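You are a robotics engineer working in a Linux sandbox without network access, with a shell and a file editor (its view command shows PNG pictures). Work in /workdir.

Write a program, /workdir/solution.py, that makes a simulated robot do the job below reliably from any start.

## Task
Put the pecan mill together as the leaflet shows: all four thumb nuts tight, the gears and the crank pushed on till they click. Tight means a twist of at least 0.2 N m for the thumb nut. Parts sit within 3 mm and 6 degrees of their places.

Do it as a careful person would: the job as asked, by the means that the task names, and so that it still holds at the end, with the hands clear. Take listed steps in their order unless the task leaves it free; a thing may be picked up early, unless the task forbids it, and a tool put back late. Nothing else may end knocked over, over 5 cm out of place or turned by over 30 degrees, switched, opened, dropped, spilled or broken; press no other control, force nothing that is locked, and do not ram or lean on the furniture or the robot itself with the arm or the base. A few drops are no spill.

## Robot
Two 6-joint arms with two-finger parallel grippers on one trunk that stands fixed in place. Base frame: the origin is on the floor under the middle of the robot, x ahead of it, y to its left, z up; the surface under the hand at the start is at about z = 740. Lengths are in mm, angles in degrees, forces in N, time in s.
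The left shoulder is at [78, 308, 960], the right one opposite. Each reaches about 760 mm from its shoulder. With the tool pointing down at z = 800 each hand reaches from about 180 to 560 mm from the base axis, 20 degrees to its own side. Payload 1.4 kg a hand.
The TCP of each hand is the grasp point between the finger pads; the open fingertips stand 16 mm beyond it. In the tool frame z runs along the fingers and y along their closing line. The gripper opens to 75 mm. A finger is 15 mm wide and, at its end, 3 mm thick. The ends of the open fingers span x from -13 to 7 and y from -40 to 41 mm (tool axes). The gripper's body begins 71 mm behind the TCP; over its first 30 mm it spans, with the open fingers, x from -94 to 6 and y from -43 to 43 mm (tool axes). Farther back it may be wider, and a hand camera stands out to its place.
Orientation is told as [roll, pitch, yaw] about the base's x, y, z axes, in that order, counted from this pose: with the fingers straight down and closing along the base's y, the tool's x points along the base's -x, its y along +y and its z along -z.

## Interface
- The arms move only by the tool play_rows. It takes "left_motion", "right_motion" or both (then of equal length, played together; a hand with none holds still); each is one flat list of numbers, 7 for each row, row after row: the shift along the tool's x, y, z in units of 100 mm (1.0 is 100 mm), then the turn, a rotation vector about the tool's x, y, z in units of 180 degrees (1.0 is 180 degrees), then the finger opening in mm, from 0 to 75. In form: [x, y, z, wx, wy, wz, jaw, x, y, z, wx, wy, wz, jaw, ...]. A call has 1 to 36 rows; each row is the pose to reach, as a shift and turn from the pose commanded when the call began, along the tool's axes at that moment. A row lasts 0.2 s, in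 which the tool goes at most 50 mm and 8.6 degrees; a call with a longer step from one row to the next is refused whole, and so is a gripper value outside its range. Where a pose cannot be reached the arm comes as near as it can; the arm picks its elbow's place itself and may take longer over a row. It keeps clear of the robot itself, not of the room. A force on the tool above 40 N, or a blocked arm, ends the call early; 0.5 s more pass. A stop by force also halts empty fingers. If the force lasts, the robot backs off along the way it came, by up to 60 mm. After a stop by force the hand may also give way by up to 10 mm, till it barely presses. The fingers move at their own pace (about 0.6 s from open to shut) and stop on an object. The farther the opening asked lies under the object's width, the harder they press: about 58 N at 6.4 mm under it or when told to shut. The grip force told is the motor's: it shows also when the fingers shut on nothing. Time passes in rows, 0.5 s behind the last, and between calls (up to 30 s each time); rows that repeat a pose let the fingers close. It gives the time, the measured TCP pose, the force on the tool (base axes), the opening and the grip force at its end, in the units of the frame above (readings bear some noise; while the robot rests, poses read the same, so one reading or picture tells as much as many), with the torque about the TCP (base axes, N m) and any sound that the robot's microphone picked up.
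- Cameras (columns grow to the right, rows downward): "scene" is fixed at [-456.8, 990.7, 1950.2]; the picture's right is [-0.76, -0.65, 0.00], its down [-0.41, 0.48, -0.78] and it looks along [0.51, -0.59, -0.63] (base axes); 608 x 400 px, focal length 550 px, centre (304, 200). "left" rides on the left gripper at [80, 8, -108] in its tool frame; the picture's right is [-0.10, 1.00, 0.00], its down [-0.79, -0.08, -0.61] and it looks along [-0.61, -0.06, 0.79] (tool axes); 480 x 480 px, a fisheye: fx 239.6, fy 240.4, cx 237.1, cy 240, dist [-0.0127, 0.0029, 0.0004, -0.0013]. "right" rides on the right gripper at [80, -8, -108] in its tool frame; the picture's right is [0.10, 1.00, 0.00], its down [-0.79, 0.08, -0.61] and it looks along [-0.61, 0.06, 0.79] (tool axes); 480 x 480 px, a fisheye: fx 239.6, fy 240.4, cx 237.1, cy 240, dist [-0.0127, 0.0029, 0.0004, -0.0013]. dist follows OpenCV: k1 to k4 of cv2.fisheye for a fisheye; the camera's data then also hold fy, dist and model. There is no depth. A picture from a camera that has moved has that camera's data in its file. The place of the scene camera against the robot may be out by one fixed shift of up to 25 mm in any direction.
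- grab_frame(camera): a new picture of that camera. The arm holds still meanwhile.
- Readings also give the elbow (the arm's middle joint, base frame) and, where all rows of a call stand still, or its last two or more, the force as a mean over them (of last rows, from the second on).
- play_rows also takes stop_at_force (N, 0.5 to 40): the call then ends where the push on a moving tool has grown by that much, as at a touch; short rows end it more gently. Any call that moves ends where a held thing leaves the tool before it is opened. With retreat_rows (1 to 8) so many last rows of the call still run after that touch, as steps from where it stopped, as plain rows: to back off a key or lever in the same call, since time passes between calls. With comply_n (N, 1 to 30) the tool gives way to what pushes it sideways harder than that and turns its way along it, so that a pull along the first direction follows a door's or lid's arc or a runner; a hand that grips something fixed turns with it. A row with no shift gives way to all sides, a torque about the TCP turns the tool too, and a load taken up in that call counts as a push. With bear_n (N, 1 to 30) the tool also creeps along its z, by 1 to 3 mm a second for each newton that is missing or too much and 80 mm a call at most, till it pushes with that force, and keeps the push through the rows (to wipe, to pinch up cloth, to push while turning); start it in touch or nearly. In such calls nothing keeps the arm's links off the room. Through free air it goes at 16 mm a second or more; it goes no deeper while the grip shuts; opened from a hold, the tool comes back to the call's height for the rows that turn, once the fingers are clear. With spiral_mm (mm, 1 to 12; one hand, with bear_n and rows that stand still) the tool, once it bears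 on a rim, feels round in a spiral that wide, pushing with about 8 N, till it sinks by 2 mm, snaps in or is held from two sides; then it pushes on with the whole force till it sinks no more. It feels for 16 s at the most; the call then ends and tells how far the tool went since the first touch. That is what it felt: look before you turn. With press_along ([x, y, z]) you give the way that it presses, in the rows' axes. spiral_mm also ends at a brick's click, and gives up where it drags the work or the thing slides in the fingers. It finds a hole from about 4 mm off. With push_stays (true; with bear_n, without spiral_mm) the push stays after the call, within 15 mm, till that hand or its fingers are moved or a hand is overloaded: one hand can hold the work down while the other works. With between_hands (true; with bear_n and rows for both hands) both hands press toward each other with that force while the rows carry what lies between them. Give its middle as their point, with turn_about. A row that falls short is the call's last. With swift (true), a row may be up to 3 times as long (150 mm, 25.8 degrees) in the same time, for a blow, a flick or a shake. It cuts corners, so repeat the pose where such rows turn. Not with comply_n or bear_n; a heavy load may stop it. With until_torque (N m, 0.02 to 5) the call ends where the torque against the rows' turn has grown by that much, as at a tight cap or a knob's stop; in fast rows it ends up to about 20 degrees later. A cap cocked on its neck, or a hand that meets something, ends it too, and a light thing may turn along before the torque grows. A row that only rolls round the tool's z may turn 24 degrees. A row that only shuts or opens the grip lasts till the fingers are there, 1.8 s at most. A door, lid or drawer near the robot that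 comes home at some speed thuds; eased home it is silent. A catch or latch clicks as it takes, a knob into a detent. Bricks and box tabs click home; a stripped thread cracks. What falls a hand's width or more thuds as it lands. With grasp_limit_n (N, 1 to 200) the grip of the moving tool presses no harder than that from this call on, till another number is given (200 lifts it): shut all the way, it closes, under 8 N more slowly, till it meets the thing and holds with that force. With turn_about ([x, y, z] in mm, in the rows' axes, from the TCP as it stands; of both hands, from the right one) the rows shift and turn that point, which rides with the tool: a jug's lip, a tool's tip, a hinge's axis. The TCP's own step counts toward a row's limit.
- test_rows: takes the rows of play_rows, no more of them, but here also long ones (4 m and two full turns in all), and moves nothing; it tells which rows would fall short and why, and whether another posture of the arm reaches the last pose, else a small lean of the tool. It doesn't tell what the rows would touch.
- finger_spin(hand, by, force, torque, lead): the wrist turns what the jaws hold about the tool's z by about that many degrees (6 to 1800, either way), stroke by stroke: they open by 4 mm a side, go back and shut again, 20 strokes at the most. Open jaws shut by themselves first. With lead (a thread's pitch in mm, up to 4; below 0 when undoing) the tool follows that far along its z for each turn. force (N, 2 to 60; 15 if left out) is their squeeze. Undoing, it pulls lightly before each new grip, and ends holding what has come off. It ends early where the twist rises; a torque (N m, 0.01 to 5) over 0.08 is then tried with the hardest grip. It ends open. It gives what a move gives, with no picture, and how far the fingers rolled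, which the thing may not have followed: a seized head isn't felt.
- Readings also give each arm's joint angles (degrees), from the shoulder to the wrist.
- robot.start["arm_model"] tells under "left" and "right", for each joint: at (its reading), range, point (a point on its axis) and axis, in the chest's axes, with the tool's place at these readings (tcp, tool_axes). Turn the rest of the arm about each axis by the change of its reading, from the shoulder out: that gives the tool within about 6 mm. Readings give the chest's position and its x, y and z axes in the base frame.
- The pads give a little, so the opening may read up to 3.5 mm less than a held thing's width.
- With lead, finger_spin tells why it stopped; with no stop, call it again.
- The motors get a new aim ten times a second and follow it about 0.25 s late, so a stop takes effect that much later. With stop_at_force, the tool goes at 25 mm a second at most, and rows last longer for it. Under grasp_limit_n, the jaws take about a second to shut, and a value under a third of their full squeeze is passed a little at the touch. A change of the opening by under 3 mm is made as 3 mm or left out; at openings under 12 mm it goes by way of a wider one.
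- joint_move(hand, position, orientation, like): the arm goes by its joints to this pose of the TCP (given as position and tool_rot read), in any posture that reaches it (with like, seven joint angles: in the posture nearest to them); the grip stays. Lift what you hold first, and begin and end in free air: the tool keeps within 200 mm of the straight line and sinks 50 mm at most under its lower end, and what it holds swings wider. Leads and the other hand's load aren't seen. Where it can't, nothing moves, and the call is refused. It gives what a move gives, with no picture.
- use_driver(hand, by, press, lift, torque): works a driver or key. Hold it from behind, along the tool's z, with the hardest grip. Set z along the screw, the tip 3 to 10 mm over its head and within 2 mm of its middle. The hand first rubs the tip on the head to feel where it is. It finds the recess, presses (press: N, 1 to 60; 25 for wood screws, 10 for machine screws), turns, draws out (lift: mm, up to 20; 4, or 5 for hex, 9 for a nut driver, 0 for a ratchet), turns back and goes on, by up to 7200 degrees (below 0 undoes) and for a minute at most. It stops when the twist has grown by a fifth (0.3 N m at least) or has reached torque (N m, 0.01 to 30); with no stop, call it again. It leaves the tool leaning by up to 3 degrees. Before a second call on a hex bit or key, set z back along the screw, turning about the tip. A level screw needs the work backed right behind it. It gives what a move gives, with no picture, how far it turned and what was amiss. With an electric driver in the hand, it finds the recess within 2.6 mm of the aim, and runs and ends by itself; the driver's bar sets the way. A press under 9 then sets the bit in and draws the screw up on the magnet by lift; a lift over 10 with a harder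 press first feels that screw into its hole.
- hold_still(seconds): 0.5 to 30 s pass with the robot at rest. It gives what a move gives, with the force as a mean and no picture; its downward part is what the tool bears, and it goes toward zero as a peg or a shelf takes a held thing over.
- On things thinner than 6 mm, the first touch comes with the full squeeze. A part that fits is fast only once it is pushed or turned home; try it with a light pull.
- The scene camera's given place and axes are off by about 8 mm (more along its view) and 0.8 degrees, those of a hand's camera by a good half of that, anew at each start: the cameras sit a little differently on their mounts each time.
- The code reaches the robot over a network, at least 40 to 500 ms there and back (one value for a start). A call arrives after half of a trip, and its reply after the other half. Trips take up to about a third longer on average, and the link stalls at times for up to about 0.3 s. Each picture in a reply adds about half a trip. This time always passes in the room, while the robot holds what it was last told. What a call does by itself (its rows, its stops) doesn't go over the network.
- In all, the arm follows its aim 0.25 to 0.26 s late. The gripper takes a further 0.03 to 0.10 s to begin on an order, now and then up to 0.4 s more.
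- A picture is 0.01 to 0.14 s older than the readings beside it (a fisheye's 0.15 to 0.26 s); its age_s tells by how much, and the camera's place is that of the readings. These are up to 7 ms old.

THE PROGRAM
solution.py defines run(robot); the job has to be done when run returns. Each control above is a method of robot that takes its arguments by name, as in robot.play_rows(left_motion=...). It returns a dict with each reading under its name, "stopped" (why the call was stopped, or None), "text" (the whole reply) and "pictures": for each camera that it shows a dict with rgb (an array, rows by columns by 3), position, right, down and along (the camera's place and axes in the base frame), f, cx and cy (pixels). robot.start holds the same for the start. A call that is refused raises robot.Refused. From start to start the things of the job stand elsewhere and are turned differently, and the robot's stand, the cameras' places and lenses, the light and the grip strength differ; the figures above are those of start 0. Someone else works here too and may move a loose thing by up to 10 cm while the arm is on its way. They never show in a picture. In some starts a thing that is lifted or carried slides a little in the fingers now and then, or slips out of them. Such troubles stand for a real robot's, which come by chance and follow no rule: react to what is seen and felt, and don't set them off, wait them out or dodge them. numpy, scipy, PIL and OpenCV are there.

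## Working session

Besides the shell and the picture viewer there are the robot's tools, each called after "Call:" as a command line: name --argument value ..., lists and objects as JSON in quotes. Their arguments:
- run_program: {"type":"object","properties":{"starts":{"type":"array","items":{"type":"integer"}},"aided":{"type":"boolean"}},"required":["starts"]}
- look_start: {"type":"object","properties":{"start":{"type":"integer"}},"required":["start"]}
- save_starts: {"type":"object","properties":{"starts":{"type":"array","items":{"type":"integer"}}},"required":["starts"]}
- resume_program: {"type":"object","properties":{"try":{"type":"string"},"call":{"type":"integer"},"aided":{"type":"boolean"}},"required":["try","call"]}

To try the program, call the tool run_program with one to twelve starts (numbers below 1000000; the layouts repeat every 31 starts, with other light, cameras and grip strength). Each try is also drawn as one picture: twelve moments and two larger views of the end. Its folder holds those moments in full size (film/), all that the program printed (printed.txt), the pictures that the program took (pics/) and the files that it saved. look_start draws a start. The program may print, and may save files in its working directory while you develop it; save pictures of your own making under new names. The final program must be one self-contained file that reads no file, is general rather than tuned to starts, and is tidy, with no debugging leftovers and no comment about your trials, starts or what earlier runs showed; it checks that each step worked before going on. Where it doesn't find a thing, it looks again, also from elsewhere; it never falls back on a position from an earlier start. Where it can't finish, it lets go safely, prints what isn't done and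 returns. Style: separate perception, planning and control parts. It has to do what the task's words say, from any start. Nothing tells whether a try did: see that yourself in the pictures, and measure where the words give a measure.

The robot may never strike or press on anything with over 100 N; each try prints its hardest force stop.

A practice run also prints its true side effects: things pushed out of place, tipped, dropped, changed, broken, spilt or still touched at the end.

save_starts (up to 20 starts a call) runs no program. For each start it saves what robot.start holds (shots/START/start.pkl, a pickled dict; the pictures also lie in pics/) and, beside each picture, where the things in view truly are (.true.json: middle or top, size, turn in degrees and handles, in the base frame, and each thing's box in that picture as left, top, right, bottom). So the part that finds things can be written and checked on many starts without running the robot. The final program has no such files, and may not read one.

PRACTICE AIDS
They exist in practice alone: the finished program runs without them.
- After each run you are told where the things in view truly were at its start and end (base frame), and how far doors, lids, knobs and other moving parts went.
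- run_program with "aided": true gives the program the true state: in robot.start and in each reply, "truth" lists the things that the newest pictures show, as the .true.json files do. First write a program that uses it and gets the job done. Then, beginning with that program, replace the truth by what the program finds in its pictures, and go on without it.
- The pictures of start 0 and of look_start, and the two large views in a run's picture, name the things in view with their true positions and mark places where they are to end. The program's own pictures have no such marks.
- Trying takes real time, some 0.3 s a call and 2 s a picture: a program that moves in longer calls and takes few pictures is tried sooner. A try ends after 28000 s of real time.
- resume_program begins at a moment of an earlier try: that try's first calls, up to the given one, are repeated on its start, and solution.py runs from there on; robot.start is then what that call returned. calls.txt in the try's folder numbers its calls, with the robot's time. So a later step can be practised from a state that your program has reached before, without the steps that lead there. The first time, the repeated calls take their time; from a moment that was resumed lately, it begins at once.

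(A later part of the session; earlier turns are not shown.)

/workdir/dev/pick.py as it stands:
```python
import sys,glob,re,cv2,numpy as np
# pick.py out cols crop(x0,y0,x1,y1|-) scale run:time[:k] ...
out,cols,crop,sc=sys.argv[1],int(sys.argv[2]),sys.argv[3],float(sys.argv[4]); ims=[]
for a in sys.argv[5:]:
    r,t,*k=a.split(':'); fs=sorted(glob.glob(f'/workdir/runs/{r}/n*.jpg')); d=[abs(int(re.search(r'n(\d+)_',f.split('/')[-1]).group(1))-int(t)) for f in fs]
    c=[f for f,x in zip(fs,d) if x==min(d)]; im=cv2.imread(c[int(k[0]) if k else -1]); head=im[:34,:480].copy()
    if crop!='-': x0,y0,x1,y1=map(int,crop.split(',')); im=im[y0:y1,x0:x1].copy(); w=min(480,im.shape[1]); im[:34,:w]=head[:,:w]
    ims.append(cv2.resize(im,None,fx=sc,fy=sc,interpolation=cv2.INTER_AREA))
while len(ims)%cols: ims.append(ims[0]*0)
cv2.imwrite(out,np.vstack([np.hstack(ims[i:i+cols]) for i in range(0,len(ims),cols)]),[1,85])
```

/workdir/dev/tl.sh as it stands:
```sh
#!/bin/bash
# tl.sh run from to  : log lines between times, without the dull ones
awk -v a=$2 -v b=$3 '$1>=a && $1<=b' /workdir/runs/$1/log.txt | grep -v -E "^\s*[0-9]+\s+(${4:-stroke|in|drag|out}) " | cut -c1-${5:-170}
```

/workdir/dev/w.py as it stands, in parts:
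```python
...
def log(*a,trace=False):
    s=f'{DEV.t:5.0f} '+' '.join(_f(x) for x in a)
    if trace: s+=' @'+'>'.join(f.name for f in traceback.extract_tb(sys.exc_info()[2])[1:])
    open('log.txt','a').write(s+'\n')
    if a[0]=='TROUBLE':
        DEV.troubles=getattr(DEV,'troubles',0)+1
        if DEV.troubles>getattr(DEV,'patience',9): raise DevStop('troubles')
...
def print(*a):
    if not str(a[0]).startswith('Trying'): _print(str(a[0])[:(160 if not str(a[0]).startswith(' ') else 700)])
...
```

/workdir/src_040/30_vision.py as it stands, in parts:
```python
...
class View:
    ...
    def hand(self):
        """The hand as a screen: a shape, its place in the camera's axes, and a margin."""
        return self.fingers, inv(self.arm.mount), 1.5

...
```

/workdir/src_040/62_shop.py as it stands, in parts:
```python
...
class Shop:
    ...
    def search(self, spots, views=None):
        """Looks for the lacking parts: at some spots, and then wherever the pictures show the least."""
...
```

```bash
cd /workdir; python3 dev/pick.py v/a.jpg 4 200,250,760,810 0.7 040_start124:2326 040_start124:2328 040_start124:2399 040_start124:2412 040_start128:2436 040_start128:2438 040_start128:2457 040_start128:2463 040_start120:2260 040_start120:2263 040_start120:2279 040_start119:2314; grep -E "take black gear|take brass gear" runs/040_*/log.txt | cut -c6-130; grep -A3 -E "take (black|brass) gear" runs/040_*/log.txt | grep shut | cut -c10-100
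```

```text
040_start119/log.txt:  237 take brass gear [450.0 126.0 740.0] 1 cost 1.2 jaw 34 z [0.4 -0.3 -0.9]
040_start119/log.txt: 2304 take black gear [358.0 -203.0 740.0] 1 cost 2.2 jaw 34 z [0.2 -0.4 -0.9]
040_start119/log.txt: 2331 take black gear [361.0 -211.0 741.0] 1 cost 2.5 jaw 34 z [0.4 -0.3 -0.9]
040_start119/log.txt: 2473 take brass gear [400.0 0.0 740.0] 1 cost 2.1 jaw 34 z [0.5 0.1 -0.9]
040_start120/log.txt:  155 take brass gear [299.0 110.0 740.0] 1 cost 1.2 jaw 34 z [0.1 0.1 -1.0]
040_start120/log.txt: 2251 take black gear [275.0 39.0 740.0] 1 cost 2.8 jaw 34 z [-0.1 0.3 -0.9]
040_start120/log.txt: 2318 take black gear [274.0 43.0 740.0] 1 cost 2.7 jaw 34 z [-0.1 0.3 -0.9]
040_start120/log.txt: 2425 take black gear [273.0 48.0 740.0] 1 cost 2.5 jaw 34 z [0.0 0.3 -0.9]
040_start120/log.txt: 2499 take black gear [273.0 54.0 740.0] 1 cost 2.4 jaw 34 z [0.0 0.3 -0.9]
040_start120/log.txt: 2614 take brass gear [256.0 108.0 740.0] 1 cost 3.3 jaw 34 z [-0.1 -0.5 -0.9]
040_start121/log.txt: 2240 take black gear [255.0 -116.0 740.0] 1 cost 2.1 jaw 34 z [-0.4 -0.4 -0.9]
040_start121/log.txt: 2345 take brass gear [238.0 -237.0 740.0] -1 cost 2.8 jaw 34 z [-0.1 -0.3 -0.9]
040_start124/log.txt: 2315 take black gear [305.0 -133.0 740.0] -1 cost 2.6 jaw 34 z [-0.2 0.4 -0.9]
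040_start124/log.txt: 2346 take black gear [308.0 -131.0 740.0] -1 cost 2.6 jaw 34 z [0.2 -0.4 -0.9]
040_start124/log.txt: 2390 take black gear [295.0 -107.0 740.0] -1 cost 2.6 jaw 34 z [-0.2 0.4 -0.9]
040_start124/log.txt: 2468 take black gear [291.0 -99.0 740.0] -1 cost 2.7 jaw 34 z [-0.1 0.5 -0.9]
040_start125/log.txt:  122 take black gear [442.0 -69.0 740.0] 1 cost 1.3 jaw 34 z [0.4 -0.4 -0.9]
040_start127/log.txt: 2915 take black gear [290.0 -214.0 740.0] -1 cost 3.7 jaw 34 z [-0.2 0.3 -0.9]
040_start127/log.txt: 2999 take black gear [291.0 -219.0 740.0] -1 cost 3.7 jaw 34 z [-0.2 0.3 -0.9]
040_start127/log.txt: 3078 take black gear [292.0 -226.0 740.0] -1 cost 3.7 jaw 34 z [-0.2 0.3 -0.9]
040_start127/log.txt: 3163 take brass gear [352.0 -335.0 740.0] -1 cost 3.8 jaw 34 z [-0.0 -0.3 -0.9]
040_start127/log.txt: 3186 take brass gear [356.0 -335.0 740.0] -1 cost 3.8 jaw 34 z [-0.0 -0.3 -0.9]
040_start127/log.txt: 3192 take brass gear [356.0 -335.0 740.0] -1 cost 3.8 jaw 34 z [-0.0 -0.3 -0.9]
040_start127/log.txt: 3205 take brass gear [355.0 -335.0 740.0] -1 cost 3.9 jaw 34 z [-0.0 -0.3 -0.9]
040_start127/log.txt: 3278 take brass gear [355.0 -336.0 740.0] -1 cost 3.9 jaw 34 z [-0.0 -0.3 -0.9]
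040_start127/log.txt: 3295 take brass gear [354.0 -336.0 740.0] -1 cost 3.9 jaw 34 z [-0.0 -0.3 -0.9]
040_start127/log.txt: 3308 take brass gear [354.0 -335.0 740.0] -1 cost 3.9 jaw 34 z [0.1 -0.3 -0.9]
040_start128/log.txt: 2420 take black gear [329.0 -147.0 740.0] -1 cost 1.4 jaw 34 z [-0.2 0.4 -0.9]
040_start128/log.txt: 2452 take black gear [331.0 -145.0 740.0] -1 cost 1.5 jaw 34 z [-0.0 0.0 -1.0]
040_start128/log.txt: 2459 take black gear [321.0 -131.0 740.0] -1 cost 1.6 jaw 34 z [-0.1 0.2 -1.0]
040_start128/log.txt: 2477 take black gear [322.0 -130.0 740.0] -1 cost 1.7 jaw 34 z [-0.1 0.2 -1.0]
040_start128/log.txt: 2515 take black gear [364.0 168.0 740.0] 1 cost 2.0 jaw 34 z [-0.2 -0.3 -0.9]
040_start128/log.txt: 2605 take brass gear [386.0 -297.0 740.0] -1 cost 1.5 jaw 34 z [-0.0 0.5 -0.9]
040_start128/log.txt: 2639 take brass gear [568.0 -12.0 740.0] 1 cost 3.9 jaw 34 z [-0.0 -0.5 -0.9]
040_start130/log.txt:  516 take black gear [426.0 -92.0 740.0] -1 cost 1.2 jaw 34 z [0.4 0.2 -0.9]
040_start130/log.txt:  698 take black gear [436.0 -87.0 740.0] -1 cost 1.2 jaw 34 z [0.4 0.3 -0.9]
040_start130/log.txt:  936 take black gear [445.0 -82.0 740.0] -1 cost 1.2 jaw 34 z [0.4 0.2 -0.9]
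040_start130/log.txt: 1195 take black gear [436.0 -108.0 740.0] 1 cost 2.1 jaw 34 z [0.2 0.0 -1.0]
040_start130/log.txt: 1245 take brass gear [514.0 -138.0 740.0] -1 cost 1.3 jaw 34 z [0.5 0.1 -0.9]
040_start130/log.txt: 1686 take brass gear [568.0 -276.0 740.0] -1 cost 1.3 jaw 34 z [0.5 0.0 -0.9]
040_start130/log.txt: 3724 take black gear [436.0 192.0 740.0] 1 cost 2.3 jaw 34 z [0.2 0.4 -0.9]
040_start130/log.txt: 3749 take black gear [436.0 193.0 740.0] 1 cost 2.6 jaw 34 z [-0.0 0.5 -0.9]
040_start130/log.txt: 3774 take black gear [461.0 221.0 740.0] 1 cost 2.3 jaw 34 z [0.1 0.5 -0.9]
040_start130/log.txt: 3851 take black gear [459.0 212.0 740.0] 1 cost 2.3 jaw 34 z [0.1 0.5 -0.9]
040_start130/log.txt: 3977 take black gear [462.0 209.0 740.0] 1 cost 2.6 jaw 34 z [0.3 0.4 -0.9]
040_start130/log.txt: 3987 take black gear [468.0 227.0 740.0] 1 cost 2.3 jaw 34 z [0.2 0.5 -0.9]
040_start130/log.txt: 4008 take black gear [468.0 228.0 740.0] 1 cost 2.9 jaw 34 z [-0.0 0.5 -0.9]
040_start130/log.txt: 4013 take black gear [485.0 248.0 741.0] 1 cost 2.4 jaw 34 z [0.1 0.5 -0.9]
040_start130/log.txt: 4133 take black gear [486.0 247.0 741.0] 1 cost 2.5 jaw 34 z [-0.1 -0.5 -0.9]
040_start130/log.txt: 4141 take brass gear [448.0 -300.0 740.0] -1 cost 4.3 jaw 34 z [0.0 0.5 -0.9]
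start119/log.txt-  252   shut [0.4 0.6 -1.8 -0.2 0.1 -0.1] w 20.0
start119/log.txt- 2325   shut [-5.3 0.3 -2.6 0.3 -0.7 -0.0] w 33.7
start119/log.txt- 2348   shut [-2.8 -2.0 -1.6 0.4 -0.4 -0.0] w 18.1
start119/log.txt- 2498   shut [-2.0 -1.1 -1.3 0.3 -0.3 0.2] w 20.0
start120/log.txt-  215   shut [-0.2 1.5 -4.2 -0.4 0.0 -0.1] w 20.0
start120/log.txt- 2276   shut [2.9 -0.4 -5.4 -0.0 0.3 -0.1] w 18.7
start120/log.txt- 2342   shut [2.2 -1.3 -5.8 -0.1 0.3 -0.1] w 19.1
start120/log.txt- 2451   shut [2.2 -0.2 -5.6 0.1 0.3 0.1] w 19.1
start120/log.txt- 2525   shut [2.8 -0.4 -4.9 -0.2 0.6 -0.0] w 18.7
start120/log.txt- 2640   shut [2.9 -1.4 -1.4 0.1 1.1 -0.0] w 20.0
start121/log.txt- 2266   shut [3.3 -0.4 -3.5 -0.0 0.3 -0.2] w 19.8
start121/log.txt- 2366   shut [-0.6 0.8 -4.1 -0.1 -0.2 -0.3] w 18.6
start124/log.txt- 2340   shut [-0.3 -0.2 1.4 0.2 -0.1 0.2] w 0.0
start124/log.txt- 2410   shut [3.1 0.7 -2.2 -0.4 0.7 -0.1] w 19.5
start124/log.txt- 2489   shut [3.0 -1.0 -2.2 0.1 0.6 0.1] w 18.8
start125/log.txt-  169   shut [-0.8 0.4 -2.3 -0.1 -0.1 -0.3] w 19.8
start127/log.txt- 2936   shut [1.6 0.6 -2.3 -0.2 0.4 -0.1] w 18.3
start127/log.txt- 3017   shut [2.1 -0.2 -2.2 0.1 0.5 0.3] w 19.7
start127/log.txt- 3090   shut [1.0 0.8 -3.3 -0.2 0.0 0.1] w 19.5
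start127/log.txt- 3324   shut [0.5 2.1 -1.3 -0.6 0.2 -0.3] w 18.7
start128/log.txt- 2447   shut [0.5 -0.1 1.5 0.2 -0.1 -0.1] w 0.0
start128/log.txt- 2484   shut [-1.1 -0.4 -2.2 0.3 -0.1 0.4] w 19.6
start128/log.txt- 2538   shut [0.9 0.5 -1.4 -0.1 0.4 0.0] w 19.6
start128/log.txt- 2623   shut [0.3 0.3 -1.5 -0.3 0.3 0.5] w 18.6
start128/log.txt- 2656   shut [0.5 -2.1 -0.9 0.4 0.3 0.2] w 18.6
start130/log.txt-  533   shut [-3.8 0.4 -2.0 -0.0 -0.8 0.3] w 18.9
start130/log.txt-  730   shut [-4.6 -0.3 -0.9 -0.3 -0.8 -0.3] w 18.9
start130/log.txt-  968   shut [-3.9 -0.5 -1.3 -0.2 -0.8 -0.3] w 18.7
start130/log.txt- 1218   shut [-0.1 1.4 -5.3 -0.3 -0.3 0.0] w 18.7
start130/log.txt- 1261   shut [-0.9 0.1 -2.4 0.2 -0.4 -0.2] w 19.9
start130/log.txt- 1703   shut [-2.0 1.0 -1.5 -0.1 -0.2 0.1] w 19.9
start130/log.txt- 3743   shut [-0.3 0.1 -3.6 -0.1 0.3 0.2] w 0.0
start130/log.txt- 3794   shut [1.6 1.2 -3.5 -0.3 0.4 -0.1] w 18.9
start130/log.txt- 3869   shut [0.3 0.2 -1.6 -0.1 -0.1 -0.0] w 0.0
start130/log.txt- 4002   shut [0.6 -0.2 -0.7 -0.2 0.2 -0.3] w 0.0
start130/log.txt- 4028   shut [-1.0 1.8 -2.1 -0.2 -0.6 0.0] w 0.0
start130/log.txt- 4157   shut [-0.3 -1.0 -3.2 -0.1 0.4 0.6] w 18.7
```

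View /workdir/v/a.jpg

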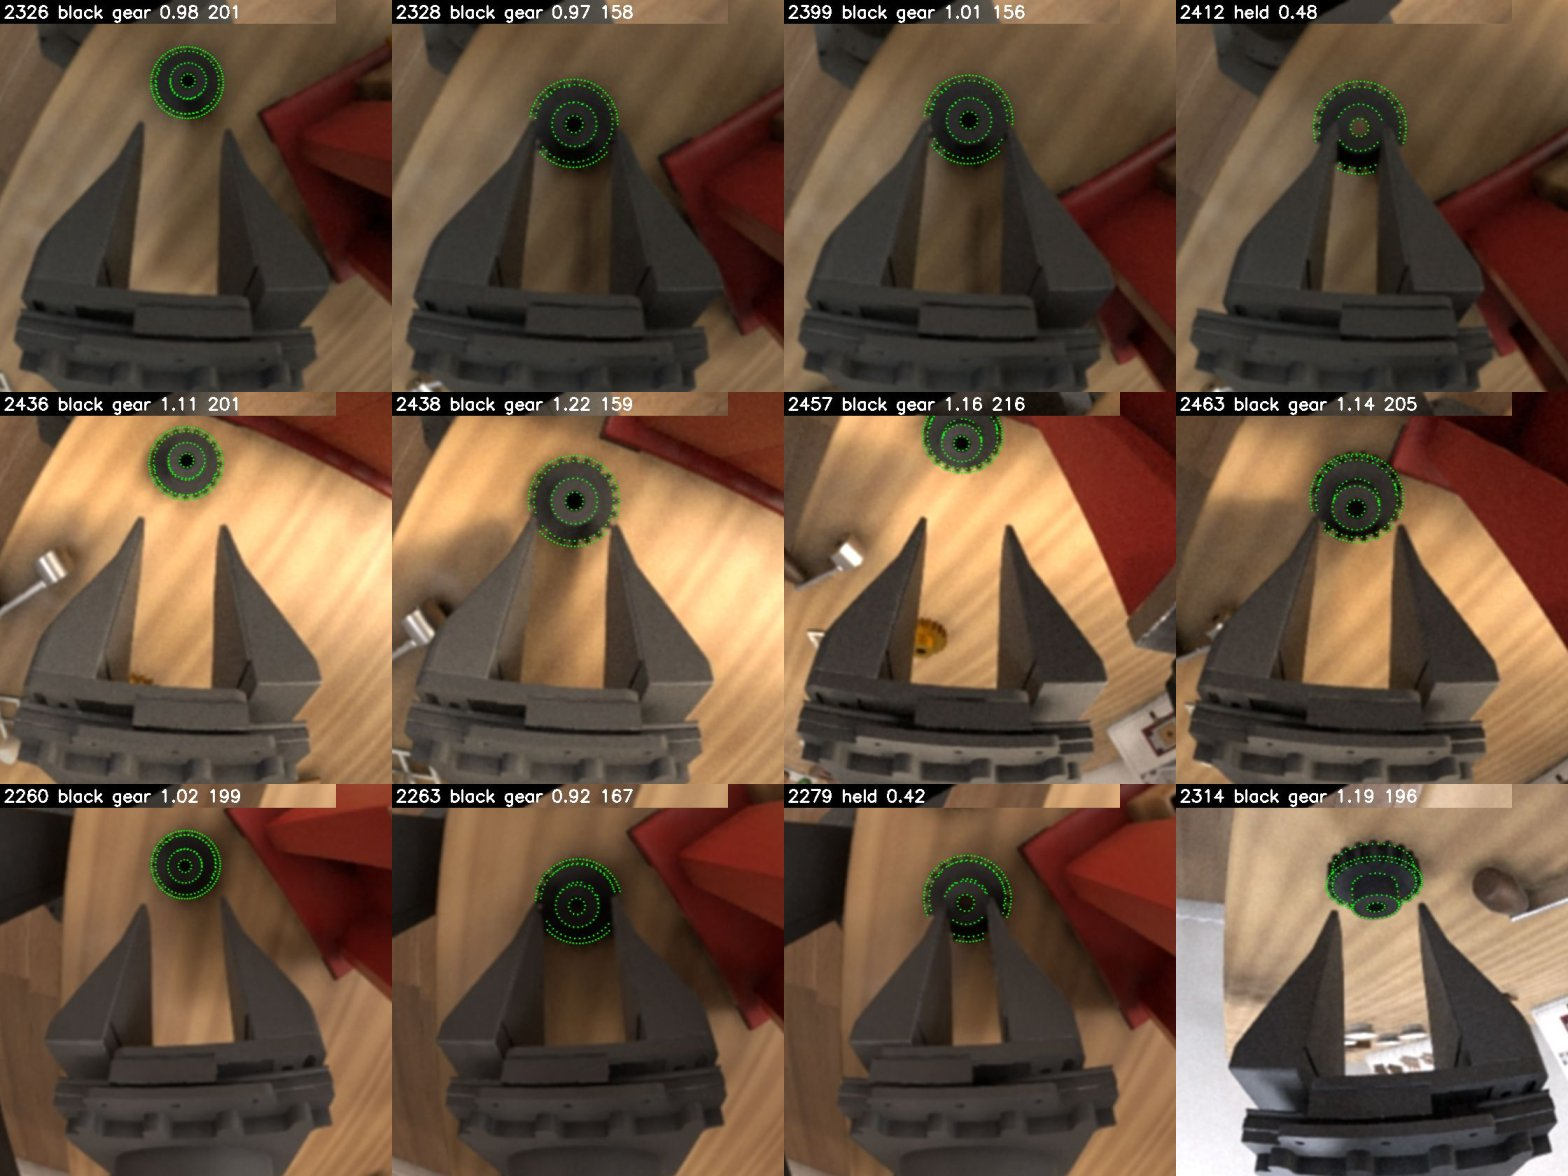

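```bash
cd /workdir; dev/tl.sh 040_start123 1040 1310 "drag" 130 | awk '!/stroke/ || ++n%4==0'; echo; dev/tl.sh 040_start124 1120 1215 drag 130 | awk '!/stroke/ || ++n%4==0'
```

```text
 1046   held 0.73  [1.1 -0.1 2.0 -0.4 0.6 0.5] w 25.5
 1046   mill left 0.61 [-1.5 -0.5 0.7 0.2 -0.0 0.2]
 1048   held 0.76  [1.1 0.0 2.0 -0.6 0.8 0.5] w 25.5
 1048   mill left 0.62 [-2.4 -0.3 0.7 0.2 0.2 0.1]
 1051   mouth [-74.9 43.2 184.1] [TRUE [[-80.4 41.8 186.0] 66 1 [917.0 935.0]]]
 1053   in 6.2 5.9 [-0.5 -0.4 0.0]
 1054   in -2.1 5.3 [2.5 0.8 0.0]
 1060   probe 0 5.7 [-2.8 1.4 0.3]
 1068   probe 3 0.9 [-6.2 0.0 -4.5]
 1069   in -3 0.3 [-0.6 -1.4 0.0]
 1075   mill left 0.62 [-2.4 0.3 1.0 0.3 -0.1 0.2]
 1075   confirm thumb nut 0.44 [-2.6 9.3 -7.8 -2.8 -3.7 -0.0] [TRUE [[-150.3 -9.8 12.0] 58 90 [735.0 770.0]]]
 1082   mill left 0.66 [2.1 1.5 3.8 0.4 -0.6 0.8]
 1082   confirm thumb nut -0.0 [-0.0 0.0 0.0 0.0 0.0 0.0] [TRUE [[-150.3 -9.8 12.0] 58 90 [735.0 770.0]]]
 1088   mill left 0.69 [-2.9 -0.2 -0.7 -0.1 -0.1 0.4]
 1088   confirm thumb nut 0.83 [0.9 -3.5 -4.0 -8.3 6.8 0.0] [TRUE [[-150.3 -9.8 12.0] 58 90 [735.0 770.0]]]
 1088 STEP 12 tightening the thumb nut calls 484 cpu 69
 1088 screw left 12 tilt 40
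 1091   mill left 0.62 [-1.8 -0.9 1.1 0.1 0.0 -0.0]
 1097   mill left 0.64 [-1.8 -0.5 0.8 0.2 0.1 -0.0]
 1117   mill left 0.62 [-0.2 -0.6 2.3 0.4 0.1 -0.2]
 1117   confirm thumb nut 0.43 [-5.3 10.9 -9.8 -3.3 4.6 -0.0] [TRUE [[-150.3 -9.8 12.0] 58 90 [735.0 770.0]]]
 1125   mill left 0.67 [0.6 1.0 3.1 0.3 -0.3 0.6]
 1125   confirm thumb nut -0.0 [0.0 -0.0 0.0 0.0 0.0 0.0] [TRUE [[-150.3 -9.8 12.0] 58 90 [735.0 770.0]]]
 1130   mill left 0.7 [-2.9 -0.4 -0.7 -0.0 -0.1 0.3]
 1130   confirm thumb nut 0.64 [0.1 -0.3 -6.8 -9.0 0.7 0.0] [TRUE [[-150.3 -9.8 12.0] 58 90 [735.0 770.0]]]
 1134   mill left 0.6 [-3.9 0.4 -0.8 -0.0 0.5 0.4]
 1134   confirm thumb nut 0.45 [-0.8 -6.4 -7.8 1.3 -0.1 0.0] [TRUE [[-150.3 -9.8 12.0] 58 90 [735.0 770.0]]]
 1141   mill left 0.66 [-0.7 1.2 1.1 0.2 -0.0 0.7]
 1141   confirm thumb nut 0.92 [0.0 -0.0 -7.8 -11.0 -0.1 0.0] [TRUE [[-150.3 -9.8 12.0] 58 90 [735.0 770.0]]]
 1141 TROUBLE the thumb nut does not come tight @screw_down
 1143 screw left 12 tilt 40
 1149   mill left 0.62 [-2.3 -0.2 0.6 0.3 0.2 -0.1]
 1155   mill left 0.65 [-2.7 -0.2 0.9 0.3 0.2 0.1]
 1175   mill left 0.64 [-0.2 -1.0 1.6 0.3 0.2 -0.1]
 1175   confirm thumb nut 0.42 [0.1 9.2 9.3 6.4 1.6 -0.0] [TRUE [[-150.3 -9.8 12.0] 58 90 [735.0 770.0]]]
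 1183   mill left 0.68 [1.5 1.4 3.6 0.3 -0.4 0.7]
 1183   confirm thumb nut 0.02 [-0.4 -1.0 -1.5 0.2 -0.1 -0.0] [TRUE [[-150.3 -9.8 12.0] 58 90 [735.0 770.0]]]
 1188   mill left 0.7 [-3.0 0.0 -0.6 0.0 -0.1 0.3]
 1188   confirm thumb nut 0.81 [1.5 -1.9 -5.4 -10.9 1.6 0.0] [TRUE [[-150.3 -9.8 12.0] 58 90 [735.0 770.0]]]
 1188 TROUBLE the thumb nut does not come tight @screw_down
 1191 screw left 12 tilt 40
 1194   mill left 0.63 [-2.0 -0.5 1.0 0.2 0.1 -0.0]
 1202   mill left 0.63 [-0.3 -1.4 0.8 0.2 0.2 -0.2]
 1222   mill left 0.63 [-0.3 -1.1 1.6 0.3 0.2 -0.2]
 1222   confirm thumb nut 0.32 [-0.9 3.3 2.2 1.3 -2.6 -0.0] [TRUE [[-150.3 -9.8 12.0] 58 90 [735.0 770.0]]]
 1230   mill left 0.69 [1.6 1.9 4.0 0.5 -0.3 0.5]
 1230   confirm thumb nut 0.0 [0.0 -0.0 0.0 0.0 0.0 0.0] [TRUE [[-150.3 -9.8 12.0] 58 90 [735.0 770.0]]]
 1235   mill left 0.7 [-2.7 0.1 -0.4 -0.0 -0.1 0.3]
 1235   confirm thumb nut 0.74 [0.5 -0.6 -6.3 -11.3 0.8 0.0] [TRUE [[-150.3 -9.8 12.0] 58 90 [735.0 770.0]]]
 1239   mill left 0.62 [-4.4 1.0 -1.0 0.1 0.6 0.3]
 1239   confirm thumb nut 0.48 [-0.2 -5.6 -5.4 1.5 0.5 0.0] [TRUE [[-150.3 -9.8 12.0] 58 90 [735.0 770.0]]]
 1246   mill left 0.64 [-0.8 1.1 1.1 0.1 0.0 0.9]
 1246   confirm thumb nut 0.92 [-0.1 -0.1 -8.0 -11.0 -0.5 0.0] [TRUE [[-150.3 -9.8 12.0] 58 90 [735.0 770.0]]]
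 1246 TROUBLE the thumb nut does not come tight @screw_down
 1248 screw left 12 tilt 40
 1254   mill left 0.64 [-2.4 -0.9 -0.3 0.1 0.2 -0.0]
 1255   mill left 0.64 [-2.6 -0.3 0.8 0.2 0.2 0.1]
 1269   stroke 0.9 -0.04 w 23.7
 1276   mill left 0.64 [-0.3 -0.8 1.3 0.3 0.2 -0.1]
 1276   confirm thumb nut 0.39 [-0.3 5.3 4.0 1.9 4.9 -0.0] [TRUE [[-150.3 -9.8 12.0] 58 90 [735.0 770.0]]]
 1284   mill left 0.68 [1.8 1.6 4.0 0.4 -0.3 0.5]
 1284   confirm thumb nut 0.0 [0.0 -0.0 0.0 0.0 0.0 0.0] [TRUE [[-150.3 -9.8 12.0] 58 90 [735.0 770.0]]]
 1289   mill left 0.68 [-2.3 0.0 0.2 0.1 -0.1 0.3]
 1289   confirm thumb nut 0.72 [0.9 -1.2 -5.5 -10.1 1.7 0.0] [TRUE [[-150.3 -9.8 12.0] 58 90 [735.0 770.0]]]
 1293   mill left 0.62 [-3.9 0.9 -1.0 0.1 0.5 0.4]
 1293   confirm thumb nut 0.49 [-0.5 -5.9 -7.7 1.6 0.2 0.0] [TRUE [[-150.3 -9.8 12.0] 58 90 [735.0 770.0]]]
 1300   mill left 0.66 [-0.9 0.8 1.0 -0.0 0.1 0.9]
 1300   confirm thumb nut 0.92 [1.1 0.0 -9.1 -10.3 1.1 0.0] [TRUE [[-150.3 -9.8 12.0] 58 90 [735.0 770.0]]]
 1305   mill left 0.66 [-4.6 0.1 -1.2 -0.0 0.7 -0.1]
 1305   confirm thumb nut 0.6 [-0.8 3.1 8.7 -1.1 3.6 -0.0] [TRUE [[-150.3 -9.8 12.0] 58 90 [735.0 770.0]]]
 1305 TROUBLE the thumb nut is not where it was @screw_down>confirm
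 1307 CRASH Traceback (most recent call last):

 1120 take thumb nut [351.0 -110.0 741.0] 1 cost 2.8 jaw 40 z [0.5 -0.3 -0.8]
 1124   see thumb nut 1.13 [5.3 5.1 -0.4 -0.1 0.1 0.2]
 1126   see thumb nut 1.07 [2.5 -0.9 0.4 -0.2 0.1 0.1]
 1133   shut [0.7 0.6 -0.8 -0.0 -0.1 0.3] w 25.8
 1135   held 0.83  [-0.3 0.1 0.3 -0.5 1.0 0.3] w 25.8
 1135 insert thumb nut left z [0.4 -0.5 -0.8]
 1146   held 0.89  [-0.3 0.0 0.2 -0.1 0.7 -0.0] w 25.8
 1146   mill left 0.75 [-1.7 0.4 -0.3 -0.3 -0.0 -2.1]
 1154   held 0.9  [-0.3 0.2 0.2 -0.3 0.6 0.0] w 25.8
 1154   mill left 0.73 [-0.6 1.3 1.0 -0.2 -0.0 -2.1]
 1157   mouth [-75.8 40.3 181.4] [TRUE [[-74.1 42.4 183.0] 147 1 [915.0 932.0]]]
 1159   in 3.5 -2.0 [-2.0 -0.2 -0.0]
 1160   in -3 -3.3 [-2.0 0.7 -0.0]
 1166   mill left 0.75 [-1.2 0.3 0.9 -0.2 -0.0 -2.1]
 1166   confirm thumb nut 1.16 [-0.4 0.1 -1.8 -0.6 0.0 -0.0] [TRUE [[-73.3 45.1 169.0] 147 0 [901.0 918.0]]]
 1166 STEP 12 tightening the thumb nut calls 547 cpu 77
 1166 screw left 7 tilt 40
 1168   mill left 0.71 [1.4 0.0 -1.5 -0.4 0.1 -2.6]
 1176   mill left 0.68 [0.7 0.4 1.0 -0.3 -0.1 0.2]
 1198   mill left 0.67 [0.4 0.2 -0.9 -0.1 -0.0 0.3]
 1198   confirm thumb nut 1.13 [-0.7 -0.0 -1.6 -0.5 0.3 -0.0] [TRUE [[-73.3 45.1 169.0] 80 0 [901.0 918.0]]]
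 1198 TROUBLE the thumb nut does not come tight @screw_down
 1200 screw left 6 tilt 40
 1202   mill left 0.69 [-0.1 0.3 -0.3 0.0 0.1 0.3]
 1209   mill left 0.68 [0.0 0.9 0.9 0.1 0.0 0.2]
```

```bash
cd /workdir; dev/tl.sh 040_start125 1780 1900 "drag|stroke" 130; echo; dev/tl.sh 040_start129 860 1010 "drag|stroke" 130;
```

```text
 1782   hard 0 6.2 0.32 w 25.7 [TRUE [[73.9 45.7 163.0] 31 0 [895.0 912.0]]]
 1784   hard 2 6.3 0.29 w 25.5 [TRUE [[73.9 45.7 163.0] 25 0 [895.0 912.0]]]
 1785   hard 4 6.3 0.41 w 24.2 [TRUE [[73.9 45.7 163.0] 24 0 [895.0 912.0]]]
 1786   hard 6 6.4 0.61 w 24.2 [TRUE [[73.9 45.7 163.0] 11 0 [895.0 912.0]]]
 1792   mill right 0.68 [-0.5 1.4 2.1 0.5 1.3 -0.2]
 1792   confirm thumb nut 1.1 [0.1 0.5 -0.4 0.0 -0.8 0.0] [TRUE [[73.9 45.7 163.0] 11 0 [895.0 912.0]]]
 1792 STEP 15 putting the thumb nut in calls 797 cpu 86
 1792 take thumb nut [387.0 86.0 740.0] -1 cost 2.6 jaw 40 z [0.2 0.2 -0.9]
 1800   see thumb nut 1.12 [-2.5 3.5 0.3 0.2 -0.1 0.0]
 1802   see thumb nut 1.01 [-0.0 1.3 0.6 0.2 -0.3 0.0]
 1807   shut [-1.0 0.7 -2.8 -0.1 0.2 0.3] w 25.7
 1810   held 0.92  [-1.6 -0.3 -0.0 0.2 1.1 0.1] w 25.7
 1810 insert thumb nut right z [0.3 0.0 -0.9]
 1814   held 0.75  [-1.6 -0.3 -0.0 0.3 0.9 0.1] w 25.7
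 1814   mill right 0.68 [0.0 2.6 1.2 0.6 1.1 -0.1]
 1822   held 0.86  [-1.7 -0.3 0.2 0.2 1.3 0.1] w 25.7
 1822   mill right 0.61 [1.1 1.7 0.8 0.6 0.9 0.3]
 1824   mouth [-73.7 -45.6 188.1] [TRUE [[-69.7 -44.8 190.0] 140 1 [921.0 938.0]]]
 1826   in 10.2 7.6 [0.2 0.9 0.0]
 1828   in -0.4 4.7 [1.3 1.3 0.0]
 1834   probe 0 5.4 [-0.8 1.1 0.8]
 1842   probe 3 5.3 [-2.4 0.4 0.7]
 1849   probe -3 4.0 [2.0 1.2 -0.7]
 1858   probe 6 -0.8 [-9.9 0.8 -5.5]
 1859   in -3 0.1 [0.2 0.4 0.0]
 1865   mill right 0.58 [2.5 1.3 1.0 0.7 0.3 0.2]
 1865   confirm thumb nut 0.96 [-3.7 -12.6 -7.3 -1.8 -1.1 0.0] [TRUE [[-47.8 -49.2 167.0] 76 90 [890.0 925.0]]]
 1870   mill right 0.71 [-3.8 -1.8 4.7 -0.3 1.2 -0.0]
 1870   confirm thumb nut 0.71 [-3.0 -6.1 -5.0 -4.0 -2.7 0.0] [TRUE [[-47.8 -49.2 167.0] 76 90 [890.0 925.0]]]
 1880   mill right 0.66 [1.5 1.1 -1.0 0.2 0.5 0.4]
 1880   confirm thumb nut 0.61 [2.0 -5.1 -10.4 0.4 1.7 0.0] [TRUE [[-47.8 -49.2 167.0] 76 90 [890.0 925.0]]]
 1885   mill right 0.68 [-0.6 0.3 0.4 -0.1 1.3 -0.3]
 1885   confirm thumb nut 0.0 [-0.0 0.0 0.0 0.0 0.0 0.0] [TRUE [[-47.8 -49.2 167.0] 76 90 [890.0 925.0]]]
 1890   mill right 0.73 [-1.0 0.6 1.6 0.0 1.1 -0.6]
 1890   confirm thumb nut 0.66 [-1.0 -7.8 -5.4 -0.1 7.6 0.0] [TRUE [[-47.8 -49.2 167.0] 76 90 [890.0 925.0]]]
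 1894   mill right 0.74 [2.5 1.9 0.6 0.8 0.4 -0.4]
 1894   confirm thumb nut 0.75 [-6.6 -1.7 -6.0 0.1 -2.1 0.0] [TRUE [[-47.8 -49.2 167.0] 76 90 [890.0 925.0]]]
 1894 TROUBLE the thumb nut is not where it was @put_in>confirm

  871   see thumb nut 1.15 [-2.7 -6.6 1.6 -0.3 0.0 -0.1]
  874   see thumb nut 1.12 [-0.9 -0.1 0.9 -0.2 0.2 -0.0]
  878   shut [0.8 0.1 -0.8 0.0 0.2 -0.1] w 25.8
  880   held 0.72  [-1.5 0.3 0.2 0.4 2.1 -1.2] w 25.8
  880 insert thumb nut left z [0.2 -0.7 -0.7]
  890   held 0.67  [-1.4 0.5 0.0 -0.2 1.1 -0.7] w 25.8
  890   mill left 0.74 [0.8 1.1 -0.1 0.3 -0.3 0.1]
  898   held 0.63  [-1.3 0.5 -0.0 -0.1 1.3 -1.0] w 25.8
  898   mill left 0.73 [1.5 2.1 0.2 0.4 -0.4 0.1]
  901   mouth [-75.5 43.8 189.7] [TRUE [[-75.9 38.7 192.0] -112 1 [924.0 941.0]]]
  902   in 11.8 12.6 [1.1 0.2 0.0]
  904   in 4.6 5.1 [0.0 0.5 0.0]
  905   in -2.9 4.3 [2.3 2.5 0.0]
  912   probe 0 4.6 [-1.8 -0.7 0.3]
  919   probe 3 0.2 [-5.3 -1.4 -4.1]
  920   in -3 -0.1 [-0.0 -1.2 -0.0]
  926   mill left 0.73 [-0.2 1.8 0.4 0.5 -0.2 0.3]
  926   confirm thumb nut 0.39 [0.4 9.4 5.9 -1.4 5.0 -0.0] [TRUE [[-74.5 20.2 167.0] -180 90 [890.0 925.0]]]
  934   mill left 0.72 [0.2 2.1 2.6 0.5 -0.3 0.3]
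  934   confirm thumb nut 0.0 [0.0 0.0 0.0 0.0 0.0 0.0] [TRUE [[55.1 93.6 8.0] -44 0 [740.0 757.0]]]
  941   mill left 0.67 [-0.5 1.4 -0.0 0.3 -0.3 0.2]
  941   confirm thumb nut 0.68 [-1.7 4.5 -4.5 -0.1 1.2 -0.0] [TRUE [[-74.5 20.2 167.0] -180 90 [890.0 925.0]]]
  944   mill left 0.66 [-0.7 0.4 -0.5 0.1 -0.1 0.1]
  944   confirm thumb nut 0.41 [0.8 -1.9 7.2 4.7 2.8 0.0] [TRUE [[-74.5 20.2 167.0] -180 90 [890.0 925.0]]]
  951   mill left 0.68 [0.7 -0.1 0.8 -0.1 -0.2 -0.3]
  951   confirm thumb nut 0.71 [-7.4 -8.6 -2.5 1.4 -4.0 -0.0] [TRUE [[-74.5 20.2 167.0] -180 90 [890.0 925.0]]]
  956   mill left 0.73 [0.1 0.4 0.8 0.0 -0.3 0.2]
  956   confirm thumb nut 0.0 [0.0 0.0 0.0 0.0 0.0 0.0] [TRUE [[136.8 13.1 8.0] 81 0 [740.0 757.0]]]
  956 TROUBLE the thumb nut is not where it was @put_in>confirm
  970 search 0 3 [] doubtful []
```

```bash
cd /workdir; cat > dev/mouth.py <<'EOF'
import re,glob,sys,numpy as np,collections
D=collections.defaultdict(list)
for f in sorted(glob.glob(f'/workdir/runs/{sys.argv[1]}*/log.txt')):
    kind=None; shut=None
    for l in open(f):
        m=re.search(r'insert (.*) (left|right) z \[(.*)\]',l)
        if m: kind=m.group(1); z=m.group(3); hand=m.group(2)
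        m=re.search(r'take .* z \[(.*)\]',l)
        if m: tz=m.group(1)
        m=re.search(r'shut \[(.*?)\]',l)
        if m: shut=np.array(m.group(1).split(),float)
        m=re.search(r'held .*\[(.*?)\]',l)
        if m: held=np.array(m.group(1).split(),float)
        m=re.search(r' mill .*\[(.*?)\]',l)
        if m: mill=np.array(m.group(1).split(),float)
        m=re.search(r'mouth \[(.*?)\] \[TRUE \[\[(.*?)\]',l)
        if m:
            e=np.array(m.group(2).split(),float)-np.array(m.group(1).split(),float)
            if abs(e).max()<20: D[kind].append(e)
            if len(sys.argv)>2 and sys.argv[2] in kind: print(f[-11:-8],l[:5],hand[0],'err',e.round(1),'shut',shut[[0,2]],'held',held[[0,2]],'mill',mill[:3],'tz',tz.split()[-1])
for k,v in D.items(): v=np.array(v); print(k,len(v),v.mean(0).round(1),v.std(0).round(1))
EOF
python3 dev/mouth.py 040 nut
```

```text
119  1115 l err [-0.4 -1.4  2.6] shut [ 0.5 -0.8] held [-0.3  0.1] mill [-0.5  3.7  2.1] tz -0.9
119  1414 r err [3.  2.6 0.2] shut [ 0.2 -0.6] held [1. 1.] mill [ 0.7 -1.   1.8] tz -0.8
119  1748 l err [ -1.9  87.5 -20.7] shut [0. 1.] held [-0.2  0.8] mill [-0.1  0.6  0.9] tz -0.6
119  2058 r err [-0.6  0.8 -0.2] shut [ 0.5 -0.5] held [-0.6  0.6] mill [-1.1 -1.7  2.1] tz -0.6
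120  1003 l err [-1.7 -2.9  2.8] shut [-0.4 -0.5] held [-0.3  0.9] mill [-1.   0.1  1.6] tz -0.8
120  1345 r err [ 2.   6.1 -0.4] shut [1.6 0.2] held [0.5 0.6] mill [ 0.3  2.1 -0.2] tz -0.9
120  1701 l err [ -0.4  87.3 -24.1] shut [ 0.1 -1.3] held [-0.8  0. ] mill [-1.8  1.3  1.5] tz -0.6
120  1985 r err [ 0.3  1.3 -0.5] shut [1.4 0.5] held [0.9 0.5] mill [-1.7  0.1  1.6] tz -0.9
121  1077 l err [-4.   3.8  1.8] shut [ 0.3 -0.1] held [1.5 0.7] mill [ 0.  -0.8 -2. ] tz -0.6
121  1135 l err [1.  0.8 0.1] shut [ 0.3 -0.1] held [1.4 1.5] mill [ 1.6 -0.8 -2.4] tz -0.6
121  1414 r err [0.  0.2 1.5] shut [1.3 0.3] held [-1.2 -0.6] mill [0.8 0.5 0.4] tz -0.8
121  1755 l err [-0.9  0.5  1.5] shut [-0.2  0.9] held [0.3 0.3] mill [ 2.4 -2.8 -0.6] tz -0.8
121  2016 r err [ 2.6 -1.9  1.1] shut [2.  0.7] held [-0.3  1.3] mill [ 0.5 -0.1  0.1] tz -0.6
122  3075 l err [-4.7 -1.8  1.3] shut [ 0.9 -2.1] held [0.4 1.7] mill [-1.  -1.7  0.2] tz -0.8
122  3349 r err [-0.2 -2.2  1.1] shut [ 0.1 -0.8] held [ 1.  -0.2] mill [ 0.3 -3.4 -2.1] tz -0.6
122  3712 l err [-3.  -0.5 -1.2] shut [0.7 0.3] held [-0.   1.6] mill [ 2.6 -2.5 -0.6] tz -0.6
122  3851 l err [-0.2 -0.3 -0.5] shut [0.4 0.4] held [0.2 0.4] mill [ 2.4 -3.4 -0.6] tz -0.8
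122  4120 r err [-2.4  2.1 -0.1] shut [1.8 0.6] held [-0.1 -0.6] mill [ 1.4 -4.4 -1.3] tz -0.6
123  1051 l err [-5.5 -1.4  1.9] shut [-1.3 -1. ] held [1.1 2. ] mill [-2.4 -0.3  0.7] tz -0.8
124  1157 l err [1.7 2.1 1.6] shut [ 0.7 -0.8] held [-0.3  0.2] mill [-0.6  1.3  1. ] tz -0.8
124  1526 r err [ 5.  -0.1  1.5] shut [ 0.1 -0.4] held [0.1 1. ] mill [ 0.6 -2.3  0.7] tz -0.8
124  1787 r err [  3.6  90.5 -26.9] shut [-0.1 -0.3] held [-0.2  1. ] mill [-1.  -1.8  2.4] tz -0.9
124  2081 l err [2.1 4.3 1.5] shut [0.6 0.9] held [-0.8 -1.5] mill [-2.6 -0.8  0.5] tz -0.6
125  1258 r err [-1.7 -1.5 -0.9] shut [0.4 0.7] held [-0.1 -0.2] mill [ 3.4  2.2 -2.2] tz -0.9
125  1563 r err [0.8 0.8 0.4] shut [ 1.9 -1.1] held [ 0.1 -0.1] mill [-0.6  2.   1.9] tz -0.8
125  1824 r err [4.  0.8 1.9] shut [-1.  -2.8] held [-1.7  0.2] mill [1.1 1.7 0.8] tz -0.9
125  2088 r err [ 1.8 -1.9  0.9] shut [-0.8 -4.1] held [ 0.2 -0.1] mill [ 1.8 -0.9 -0.2] tz -0.9
126  1602 l err [-3.7  3.8  3.8] shut [ 0.5 -1.3] held [0.1 1.5] mill [-0.8  1.8  1.5] tz -0.9
126  1923 r err [-150.3   -0.7  -25.3] shut [0.7 4.2] held [-0.4  0. ] mill [-3.2 -1.2  0. ] tz -0.6
126  2320 l err [-0.5  6.4  0.7] shut [-0.2  0.2] held [0.6 1.6] mill [ 1.4 -0.5  2.9] tz -0.6
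127  1794 l err [ 1.7 -1.5  0.9] shut [ 0.2 -0.8] held [-0.1  0.1] mill [ 2.  -1.8 -1.5] tz -0.6
127  2099 r err [2.4 1.8 0.1] shut [1.4 0.3] held [-0.2  0.6] mill [-1.1 -2.  -1.4] tz -0.8
127  2377 l err [0.  1.4 0.8] shut [1.  1.2] held [0.2 0.5] mill [ 1.3 -1.7 -0.1] tz -0.8
127  2668 r err [0.8 0.3 1.3] shut [ 1.3 -0.5] held [ 0.4 -0.2] mill [-1.  -3.   1.7] tz -0.9
128  1033 r err [  51.2  109.  -176. ] shut [1.9 0.4] held [-0.8 -1.4] mill [ 4.  -2.6  2.4] tz -0.9
128  1443 r err [-0.2 -1.1  0.3] shut [0.3 0.3] held [ 0.4 -0.1] mill [ 0.8 -2.6  2.4] tz -0.9
128  1716 r err [147.9  88.9 -22.7] shut [0.4 1.4] held [-0.   0.3] mill [ 1.9 -2.1  1.9] tz -0.9
128  2120 r err [-2.6 -1.  -1. ] shut [1.1 1.4] held [ 0.3 -0.5] mill [-1.  -1.2  2.3] tz -0.8
129   901 l err [-0.4 -5.1  2.3] shut [ 0.8 -0.8] held [-1.3 -0. ] mill [1.5 2.1 0.2] tz -0.6
129  1202 l err [-0.5 -0.2  1.3] shut [ 0.9 -1.1] held [-0.4  0. ] mill [ 1.8 -2.7  0.6] tz -0.9
129  1310 l err [-0.6 -1.4  2. ] shut [ 0.9 -1.1] held [-0.4 -0.1] mill [ 1.7 -2.2  0.9] tz -0.9
129  1682 l err [-0.6 -1.8  1.5] shut [ 0.1 -2. ] held [0.7 0.2] mill [ 1.8 -2.3  0.9] tz -0.9
129  1747 l err [ 1.6 -1.2  2.9] shut [ 0.1 -2. ] held [0.8 0.1] mill [2.3 1.  0.7] tz -0.9
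129  2142 l err [ 0.  -2.3  1.8] shut [ 1.  -1.7] held [0.9 0.6] mill [ 2.5 -3.   0.9] tz -0.9
129  2204 l err [ 0.6 -1.6  1.6] shut [ 1.  -1.7] held [0.9 0.6] mill [ 2.4 -2.7  0.9] tz -0.9
129  2531 r err [ 4.3 -0.4  1. ] shut [ 0.8 -0.1] held [0.2 0.9] mill [-1.1  1.7  0.9] tz -0.9
129  2820 r err [ 3.3 -2.7  1.7] shut [0.4 0.6] held [1.1 0.1] mill [-0.7 -1.2  1.5] tz -0.6
130  2628 l err [-1.   0.8  2.8] shut [-0.8  0.1] held [-0.7  0.7] mill [ 3.9 -2.3  2.3] tz -0.6
130  2915 r err [ 1.   0.9 -1. ] shut [0.7 0. ] held [1.  0.8] mill [-1.1  1.4 -0.3] tz -0.8
130  3185 r err [ -1.2  87.8 -27. ] shut [-0.1  1.2] held [1.1 0.5] mill [ 0.8 -0.4  2. ] tz -0.9
130  3473 r err [ 1.2  1.9 -0.2] shut [1.7 0.6] held [0.4 0.4] mill [ 0.4 -1.  -0.4] tz -0.8
catch box 13 [-0.5  0.8  1.3] [2.7 1.6 1.6]
white bearing 23 [-0.2  1.2  0. ] [1.1 1.1 0.8]
black roller 11 [-0.1  1.9  0.7] [0.8 0.5 0.9]
silver roller 12 [-0.1  1.2 -0.6] [1.3 3.6 1.6]
blue bearing 25 [0.  0.6 0.4] [1.1 1.3 1.2]
hopper 13 [-0.3  0.7 -0.3] [0.8 1.8 1.1]
thumb nut 44 [0.1 0.2 1. ] [2.3 2.3 1.2]
black gear 5 [ 1.  -0.4  1.6] [1.3 1.1 1.6]
brass gear 7 [-0.5  0.2  0.3] [1.8 1.2 1.7]
crank 4 [0.4 1.9 0.9] [0.9 0.5 0.8]
finger guard 2 [-0.4  1.2  1.1] [0.4 1.1 0.5]
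hopper lid 2 [-0.4  2.6 -3.8] [0.7 0.8 0.7]
```

```bash
cd /workdir; dev/tl.sh 040_start129 1190 1400 "drag|stroke|held|mill" 110; dev/tl.sh 040_start129 2520 2570 "drag|stroke|held|mill" 130;  dev/tl.sh 040_start122 3600 3630 "drag|stroke|mill" 130; dev/tl.sh 040_start122 3700 3780 "drag|stroke|held|mill" 130; dev/tl.sh 040_start128 2330 2420 "drag|held|mill" 130 | tail -22
```

```text
 1202   mouth [-74.1 42.8 187.7] [TRUE [[-74.6 42.6 189.0] 174 3 [920.0 939.0]]]
 1204   in 9.8 10.8 [1.0 0.2 0.0]
 1205   in 2.8 9.7 [-3.1 0.5 0.0]
 1211   probe 0 8.1 [-0.8 3.9 -1.6]
 1219   probe 3 5.0 [0.6 8.1 -4.7]
 1221   in -3.0 8.0 [-4.6 3.3 0.0]
 1230   probe 0 7.5 [1.8 4.0 -0.5]
 1238   probe 3 6.6 [-0.3 7.4 -1.4]
 1246   probe -3 9.9 [1.5 -1.6 1.9]
 1255   probe 6 4.2 [-0.1 7.8 -3.8]
 1257   in -3 8.2 [-4.9 0.9 0.0]
 1266   probe 0 4.7 [5.7 4.9 -3.5]
 1268   in -3 8.7 [-6.2 -0.3 0.0]
 1277   probe 0 6.2 [1.2 5.3 -2.5]
 1285   probe 3 5.9 [0.6 4.9 -2.9]
 1293   probe -3 5.7 [4.7 3.4 -3.1]
 1295   in -2.3 7.6 [-4.4 0.1 0.0]
 1297   out 16.7
 1310   mouth [-72.7 44.4 187.0] [TRUE [[-73.3 43.0 189.0] 173 2 [920.0 939.0]]]
 1312   in 9.1 9.7 [-0.2 0.4 0.0]
 1314   in 1.7 10.0 [-4.9 -2.0 0.0]
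 1320   probe 0 9.2 [-2.8 1.9 -0.8]
 1327   probe 3 9.3 [-3.4 4.2 -0.7]
 1336   probe -3 8.6 [2.7 -2.0 -1.4]
 1344   probe 6 7.0 [-6.2 10.9 -3.0]
 1353   probe 0 8.9 [0.9 2.2 -1.1]
 1361   probe -6 8.0 [4.2 -3.9 -2.0]
 1363   out 17.7
 1364 TROUBLE the thumb nut does not go in @put_in>insert
 1364 put back thumb nut
 2531   mouth [73.9 43.4 188.0] [TRUE [[78.2 43.0 189.0] 83 1 [921.0 938.0]]]
 2533   in 10.1 10.0 [-0.9 0.1 0.0]
 2534   in 2.0 6.2 [1.8 0.9 0.0]
 2540   probe 0 6.8 [-0.1 0.8 0.6]
 2548   probe 3 1.9 [-6.4 -2.3 -4.4]
 2550   in -3 1.1 [-2.7 0.6 0.0]
 2556   confirm thumb nut 0.45 [-3.0 -13.0 -7.5 1.9 0.7 0.0] [TRUE [[-55.0 6.7 167.0] -179 90 [890.0 925.0]]]
 2568   confirm thumb nut 0.51 [-1.0 -3.0 15.1 -0.7 -2.5 0.0] [TRUE [[-55.0 6.7 167.0] -179 90 [890.0 925.0]]]
 3607   see thumb nut 1.08 [3.6 -5.5 3.5 -0.5 -0.4 -0.0]
 3609   see thumb nut 0.96 [3.6 -0.1 0.6 0.7 0.3 0.0]
 3612   shut [0.2 0.1 0.6 0.3 -0.2 0.2] w 24.0
 3615   held 0.64 SLID [1.3 0.0 1.1 -0.9 -2.5 1.0] w 24.0
 3615 TROUBLE the thumb nut sits askew in the left hand @put_in>fetch>take>check_hold
 3615 put back thumb nut
 3712   mouth [-75.0 -43.6 187.2] [TRUE [[-78.0 -44.1 186.0] 53 2 [917.0 935.0]]]
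 3713   in 9.3 9.0 [0.5 0.3 0.0]
 3715   in 1.0 8.2 [2.1 3.8 0.0]
 3720   probe 0 8.6 [-2.5 0.2 0.5]
 3728   probe 3 3.8 [-7.6 -2.1 -4.4]
 3730   in -3 3.0 [-2.7 -3.1 0.0]
 3738   probe 0 3.5 [-3.7 0.0 0.5]
 3745   probe 3 3.0 [-5.7 0.4 0.0]
 3753   probe -3 3.5 [-3.1 0.8 0.5]
 3761   probe 6 -5.5 [-12.0 -3.3 -8.5]
 3762   in -3 -4.5 [-2.8 -0.9 -0.0]
 3768   confirm thumb nut 0.9 [-0.4 6.9 -9.4 6.5 10.3 -0.0] [TRUE [[-74.6 44.2 163.0] -73 0 [895.0 912.0]]]
 3775   confirm thumb nut 0.38 [-1.2 -8.7 -15.5 6.8 0.3 -0.0] [TRUE [[-74.6 44.2 163.0] -73 0 [895.0 912.0]]]
 2335   stroke 5.6 0.02 w 24.4
 2341   stroke 5.8 0.02 w 25.9
 2348   stroke 6.0 0.11 w 25.6
 2354   STOP left at [61.0 20.5 96.6 58.7 97.6 -112.6] rows [61.8 20.0 97.6 57.1 100.2 -113.8] [61.4 18.8 98.1 56.5 99.3 -114.3] [
 2354   stroke 6.0 None w 22.9
 2367   STOP left at [61.2 39.7 65.8 77.2 97.8 -53.5] rows [61.4 20.0 97.6 57.1 99.3 -114.3] [61.1 38.7 66.7 77.8 99.4 -54.3] [sto
 2367   hard 0 6.0 None w 0.0 [TRUE [[73.7 -42.2 163.0] 164 0 [895.0 912.0]]]
 2374   confirm thumb nut 0.85 [0.1 -0.8 -0.1 -0.2 -0.7 0.0] [TRUE [[73.7 -42.2 163.0] 164 0 [895.0 912.0]]]
 2374 TROUBLE the thumb nut does not come tight @screw_down
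 2377 screw left 11 tilt 10
 2398   stroke 5.7 0.19 w 25.6
 2411   hard 0 5.8 0.11 w 24.3 [TRUE [[73.7 -42.2 163.0] 163 0 [895.0 912.0]]]
 2413   hard 2 5.8 0.31 w 24.3 [TRUE [[73.7 -42.2 163.0] 152 0 [895.0 912.0]]]
 2414   hard 4 5.8 0.53 w 24.1 [TRUE [[73.7 -42.2 163.0] 140 0 [895.0 912.0]]]
 2420   confirm thumb nut 0.84 [0.0 -0.7 -0.2 -0.3 -0.6 0.0] [TRUE [[73.7 -42.2 163.0] 139 0 [895.0 912.0]]]
 2420 STEP 19 putting the black gear in calls 958 cpu 80
 2420 take black gear [329.0 -147.0 740.0] -1 cost 1.4 jaw 34 z [-0.2 0.4 -0.9]
```

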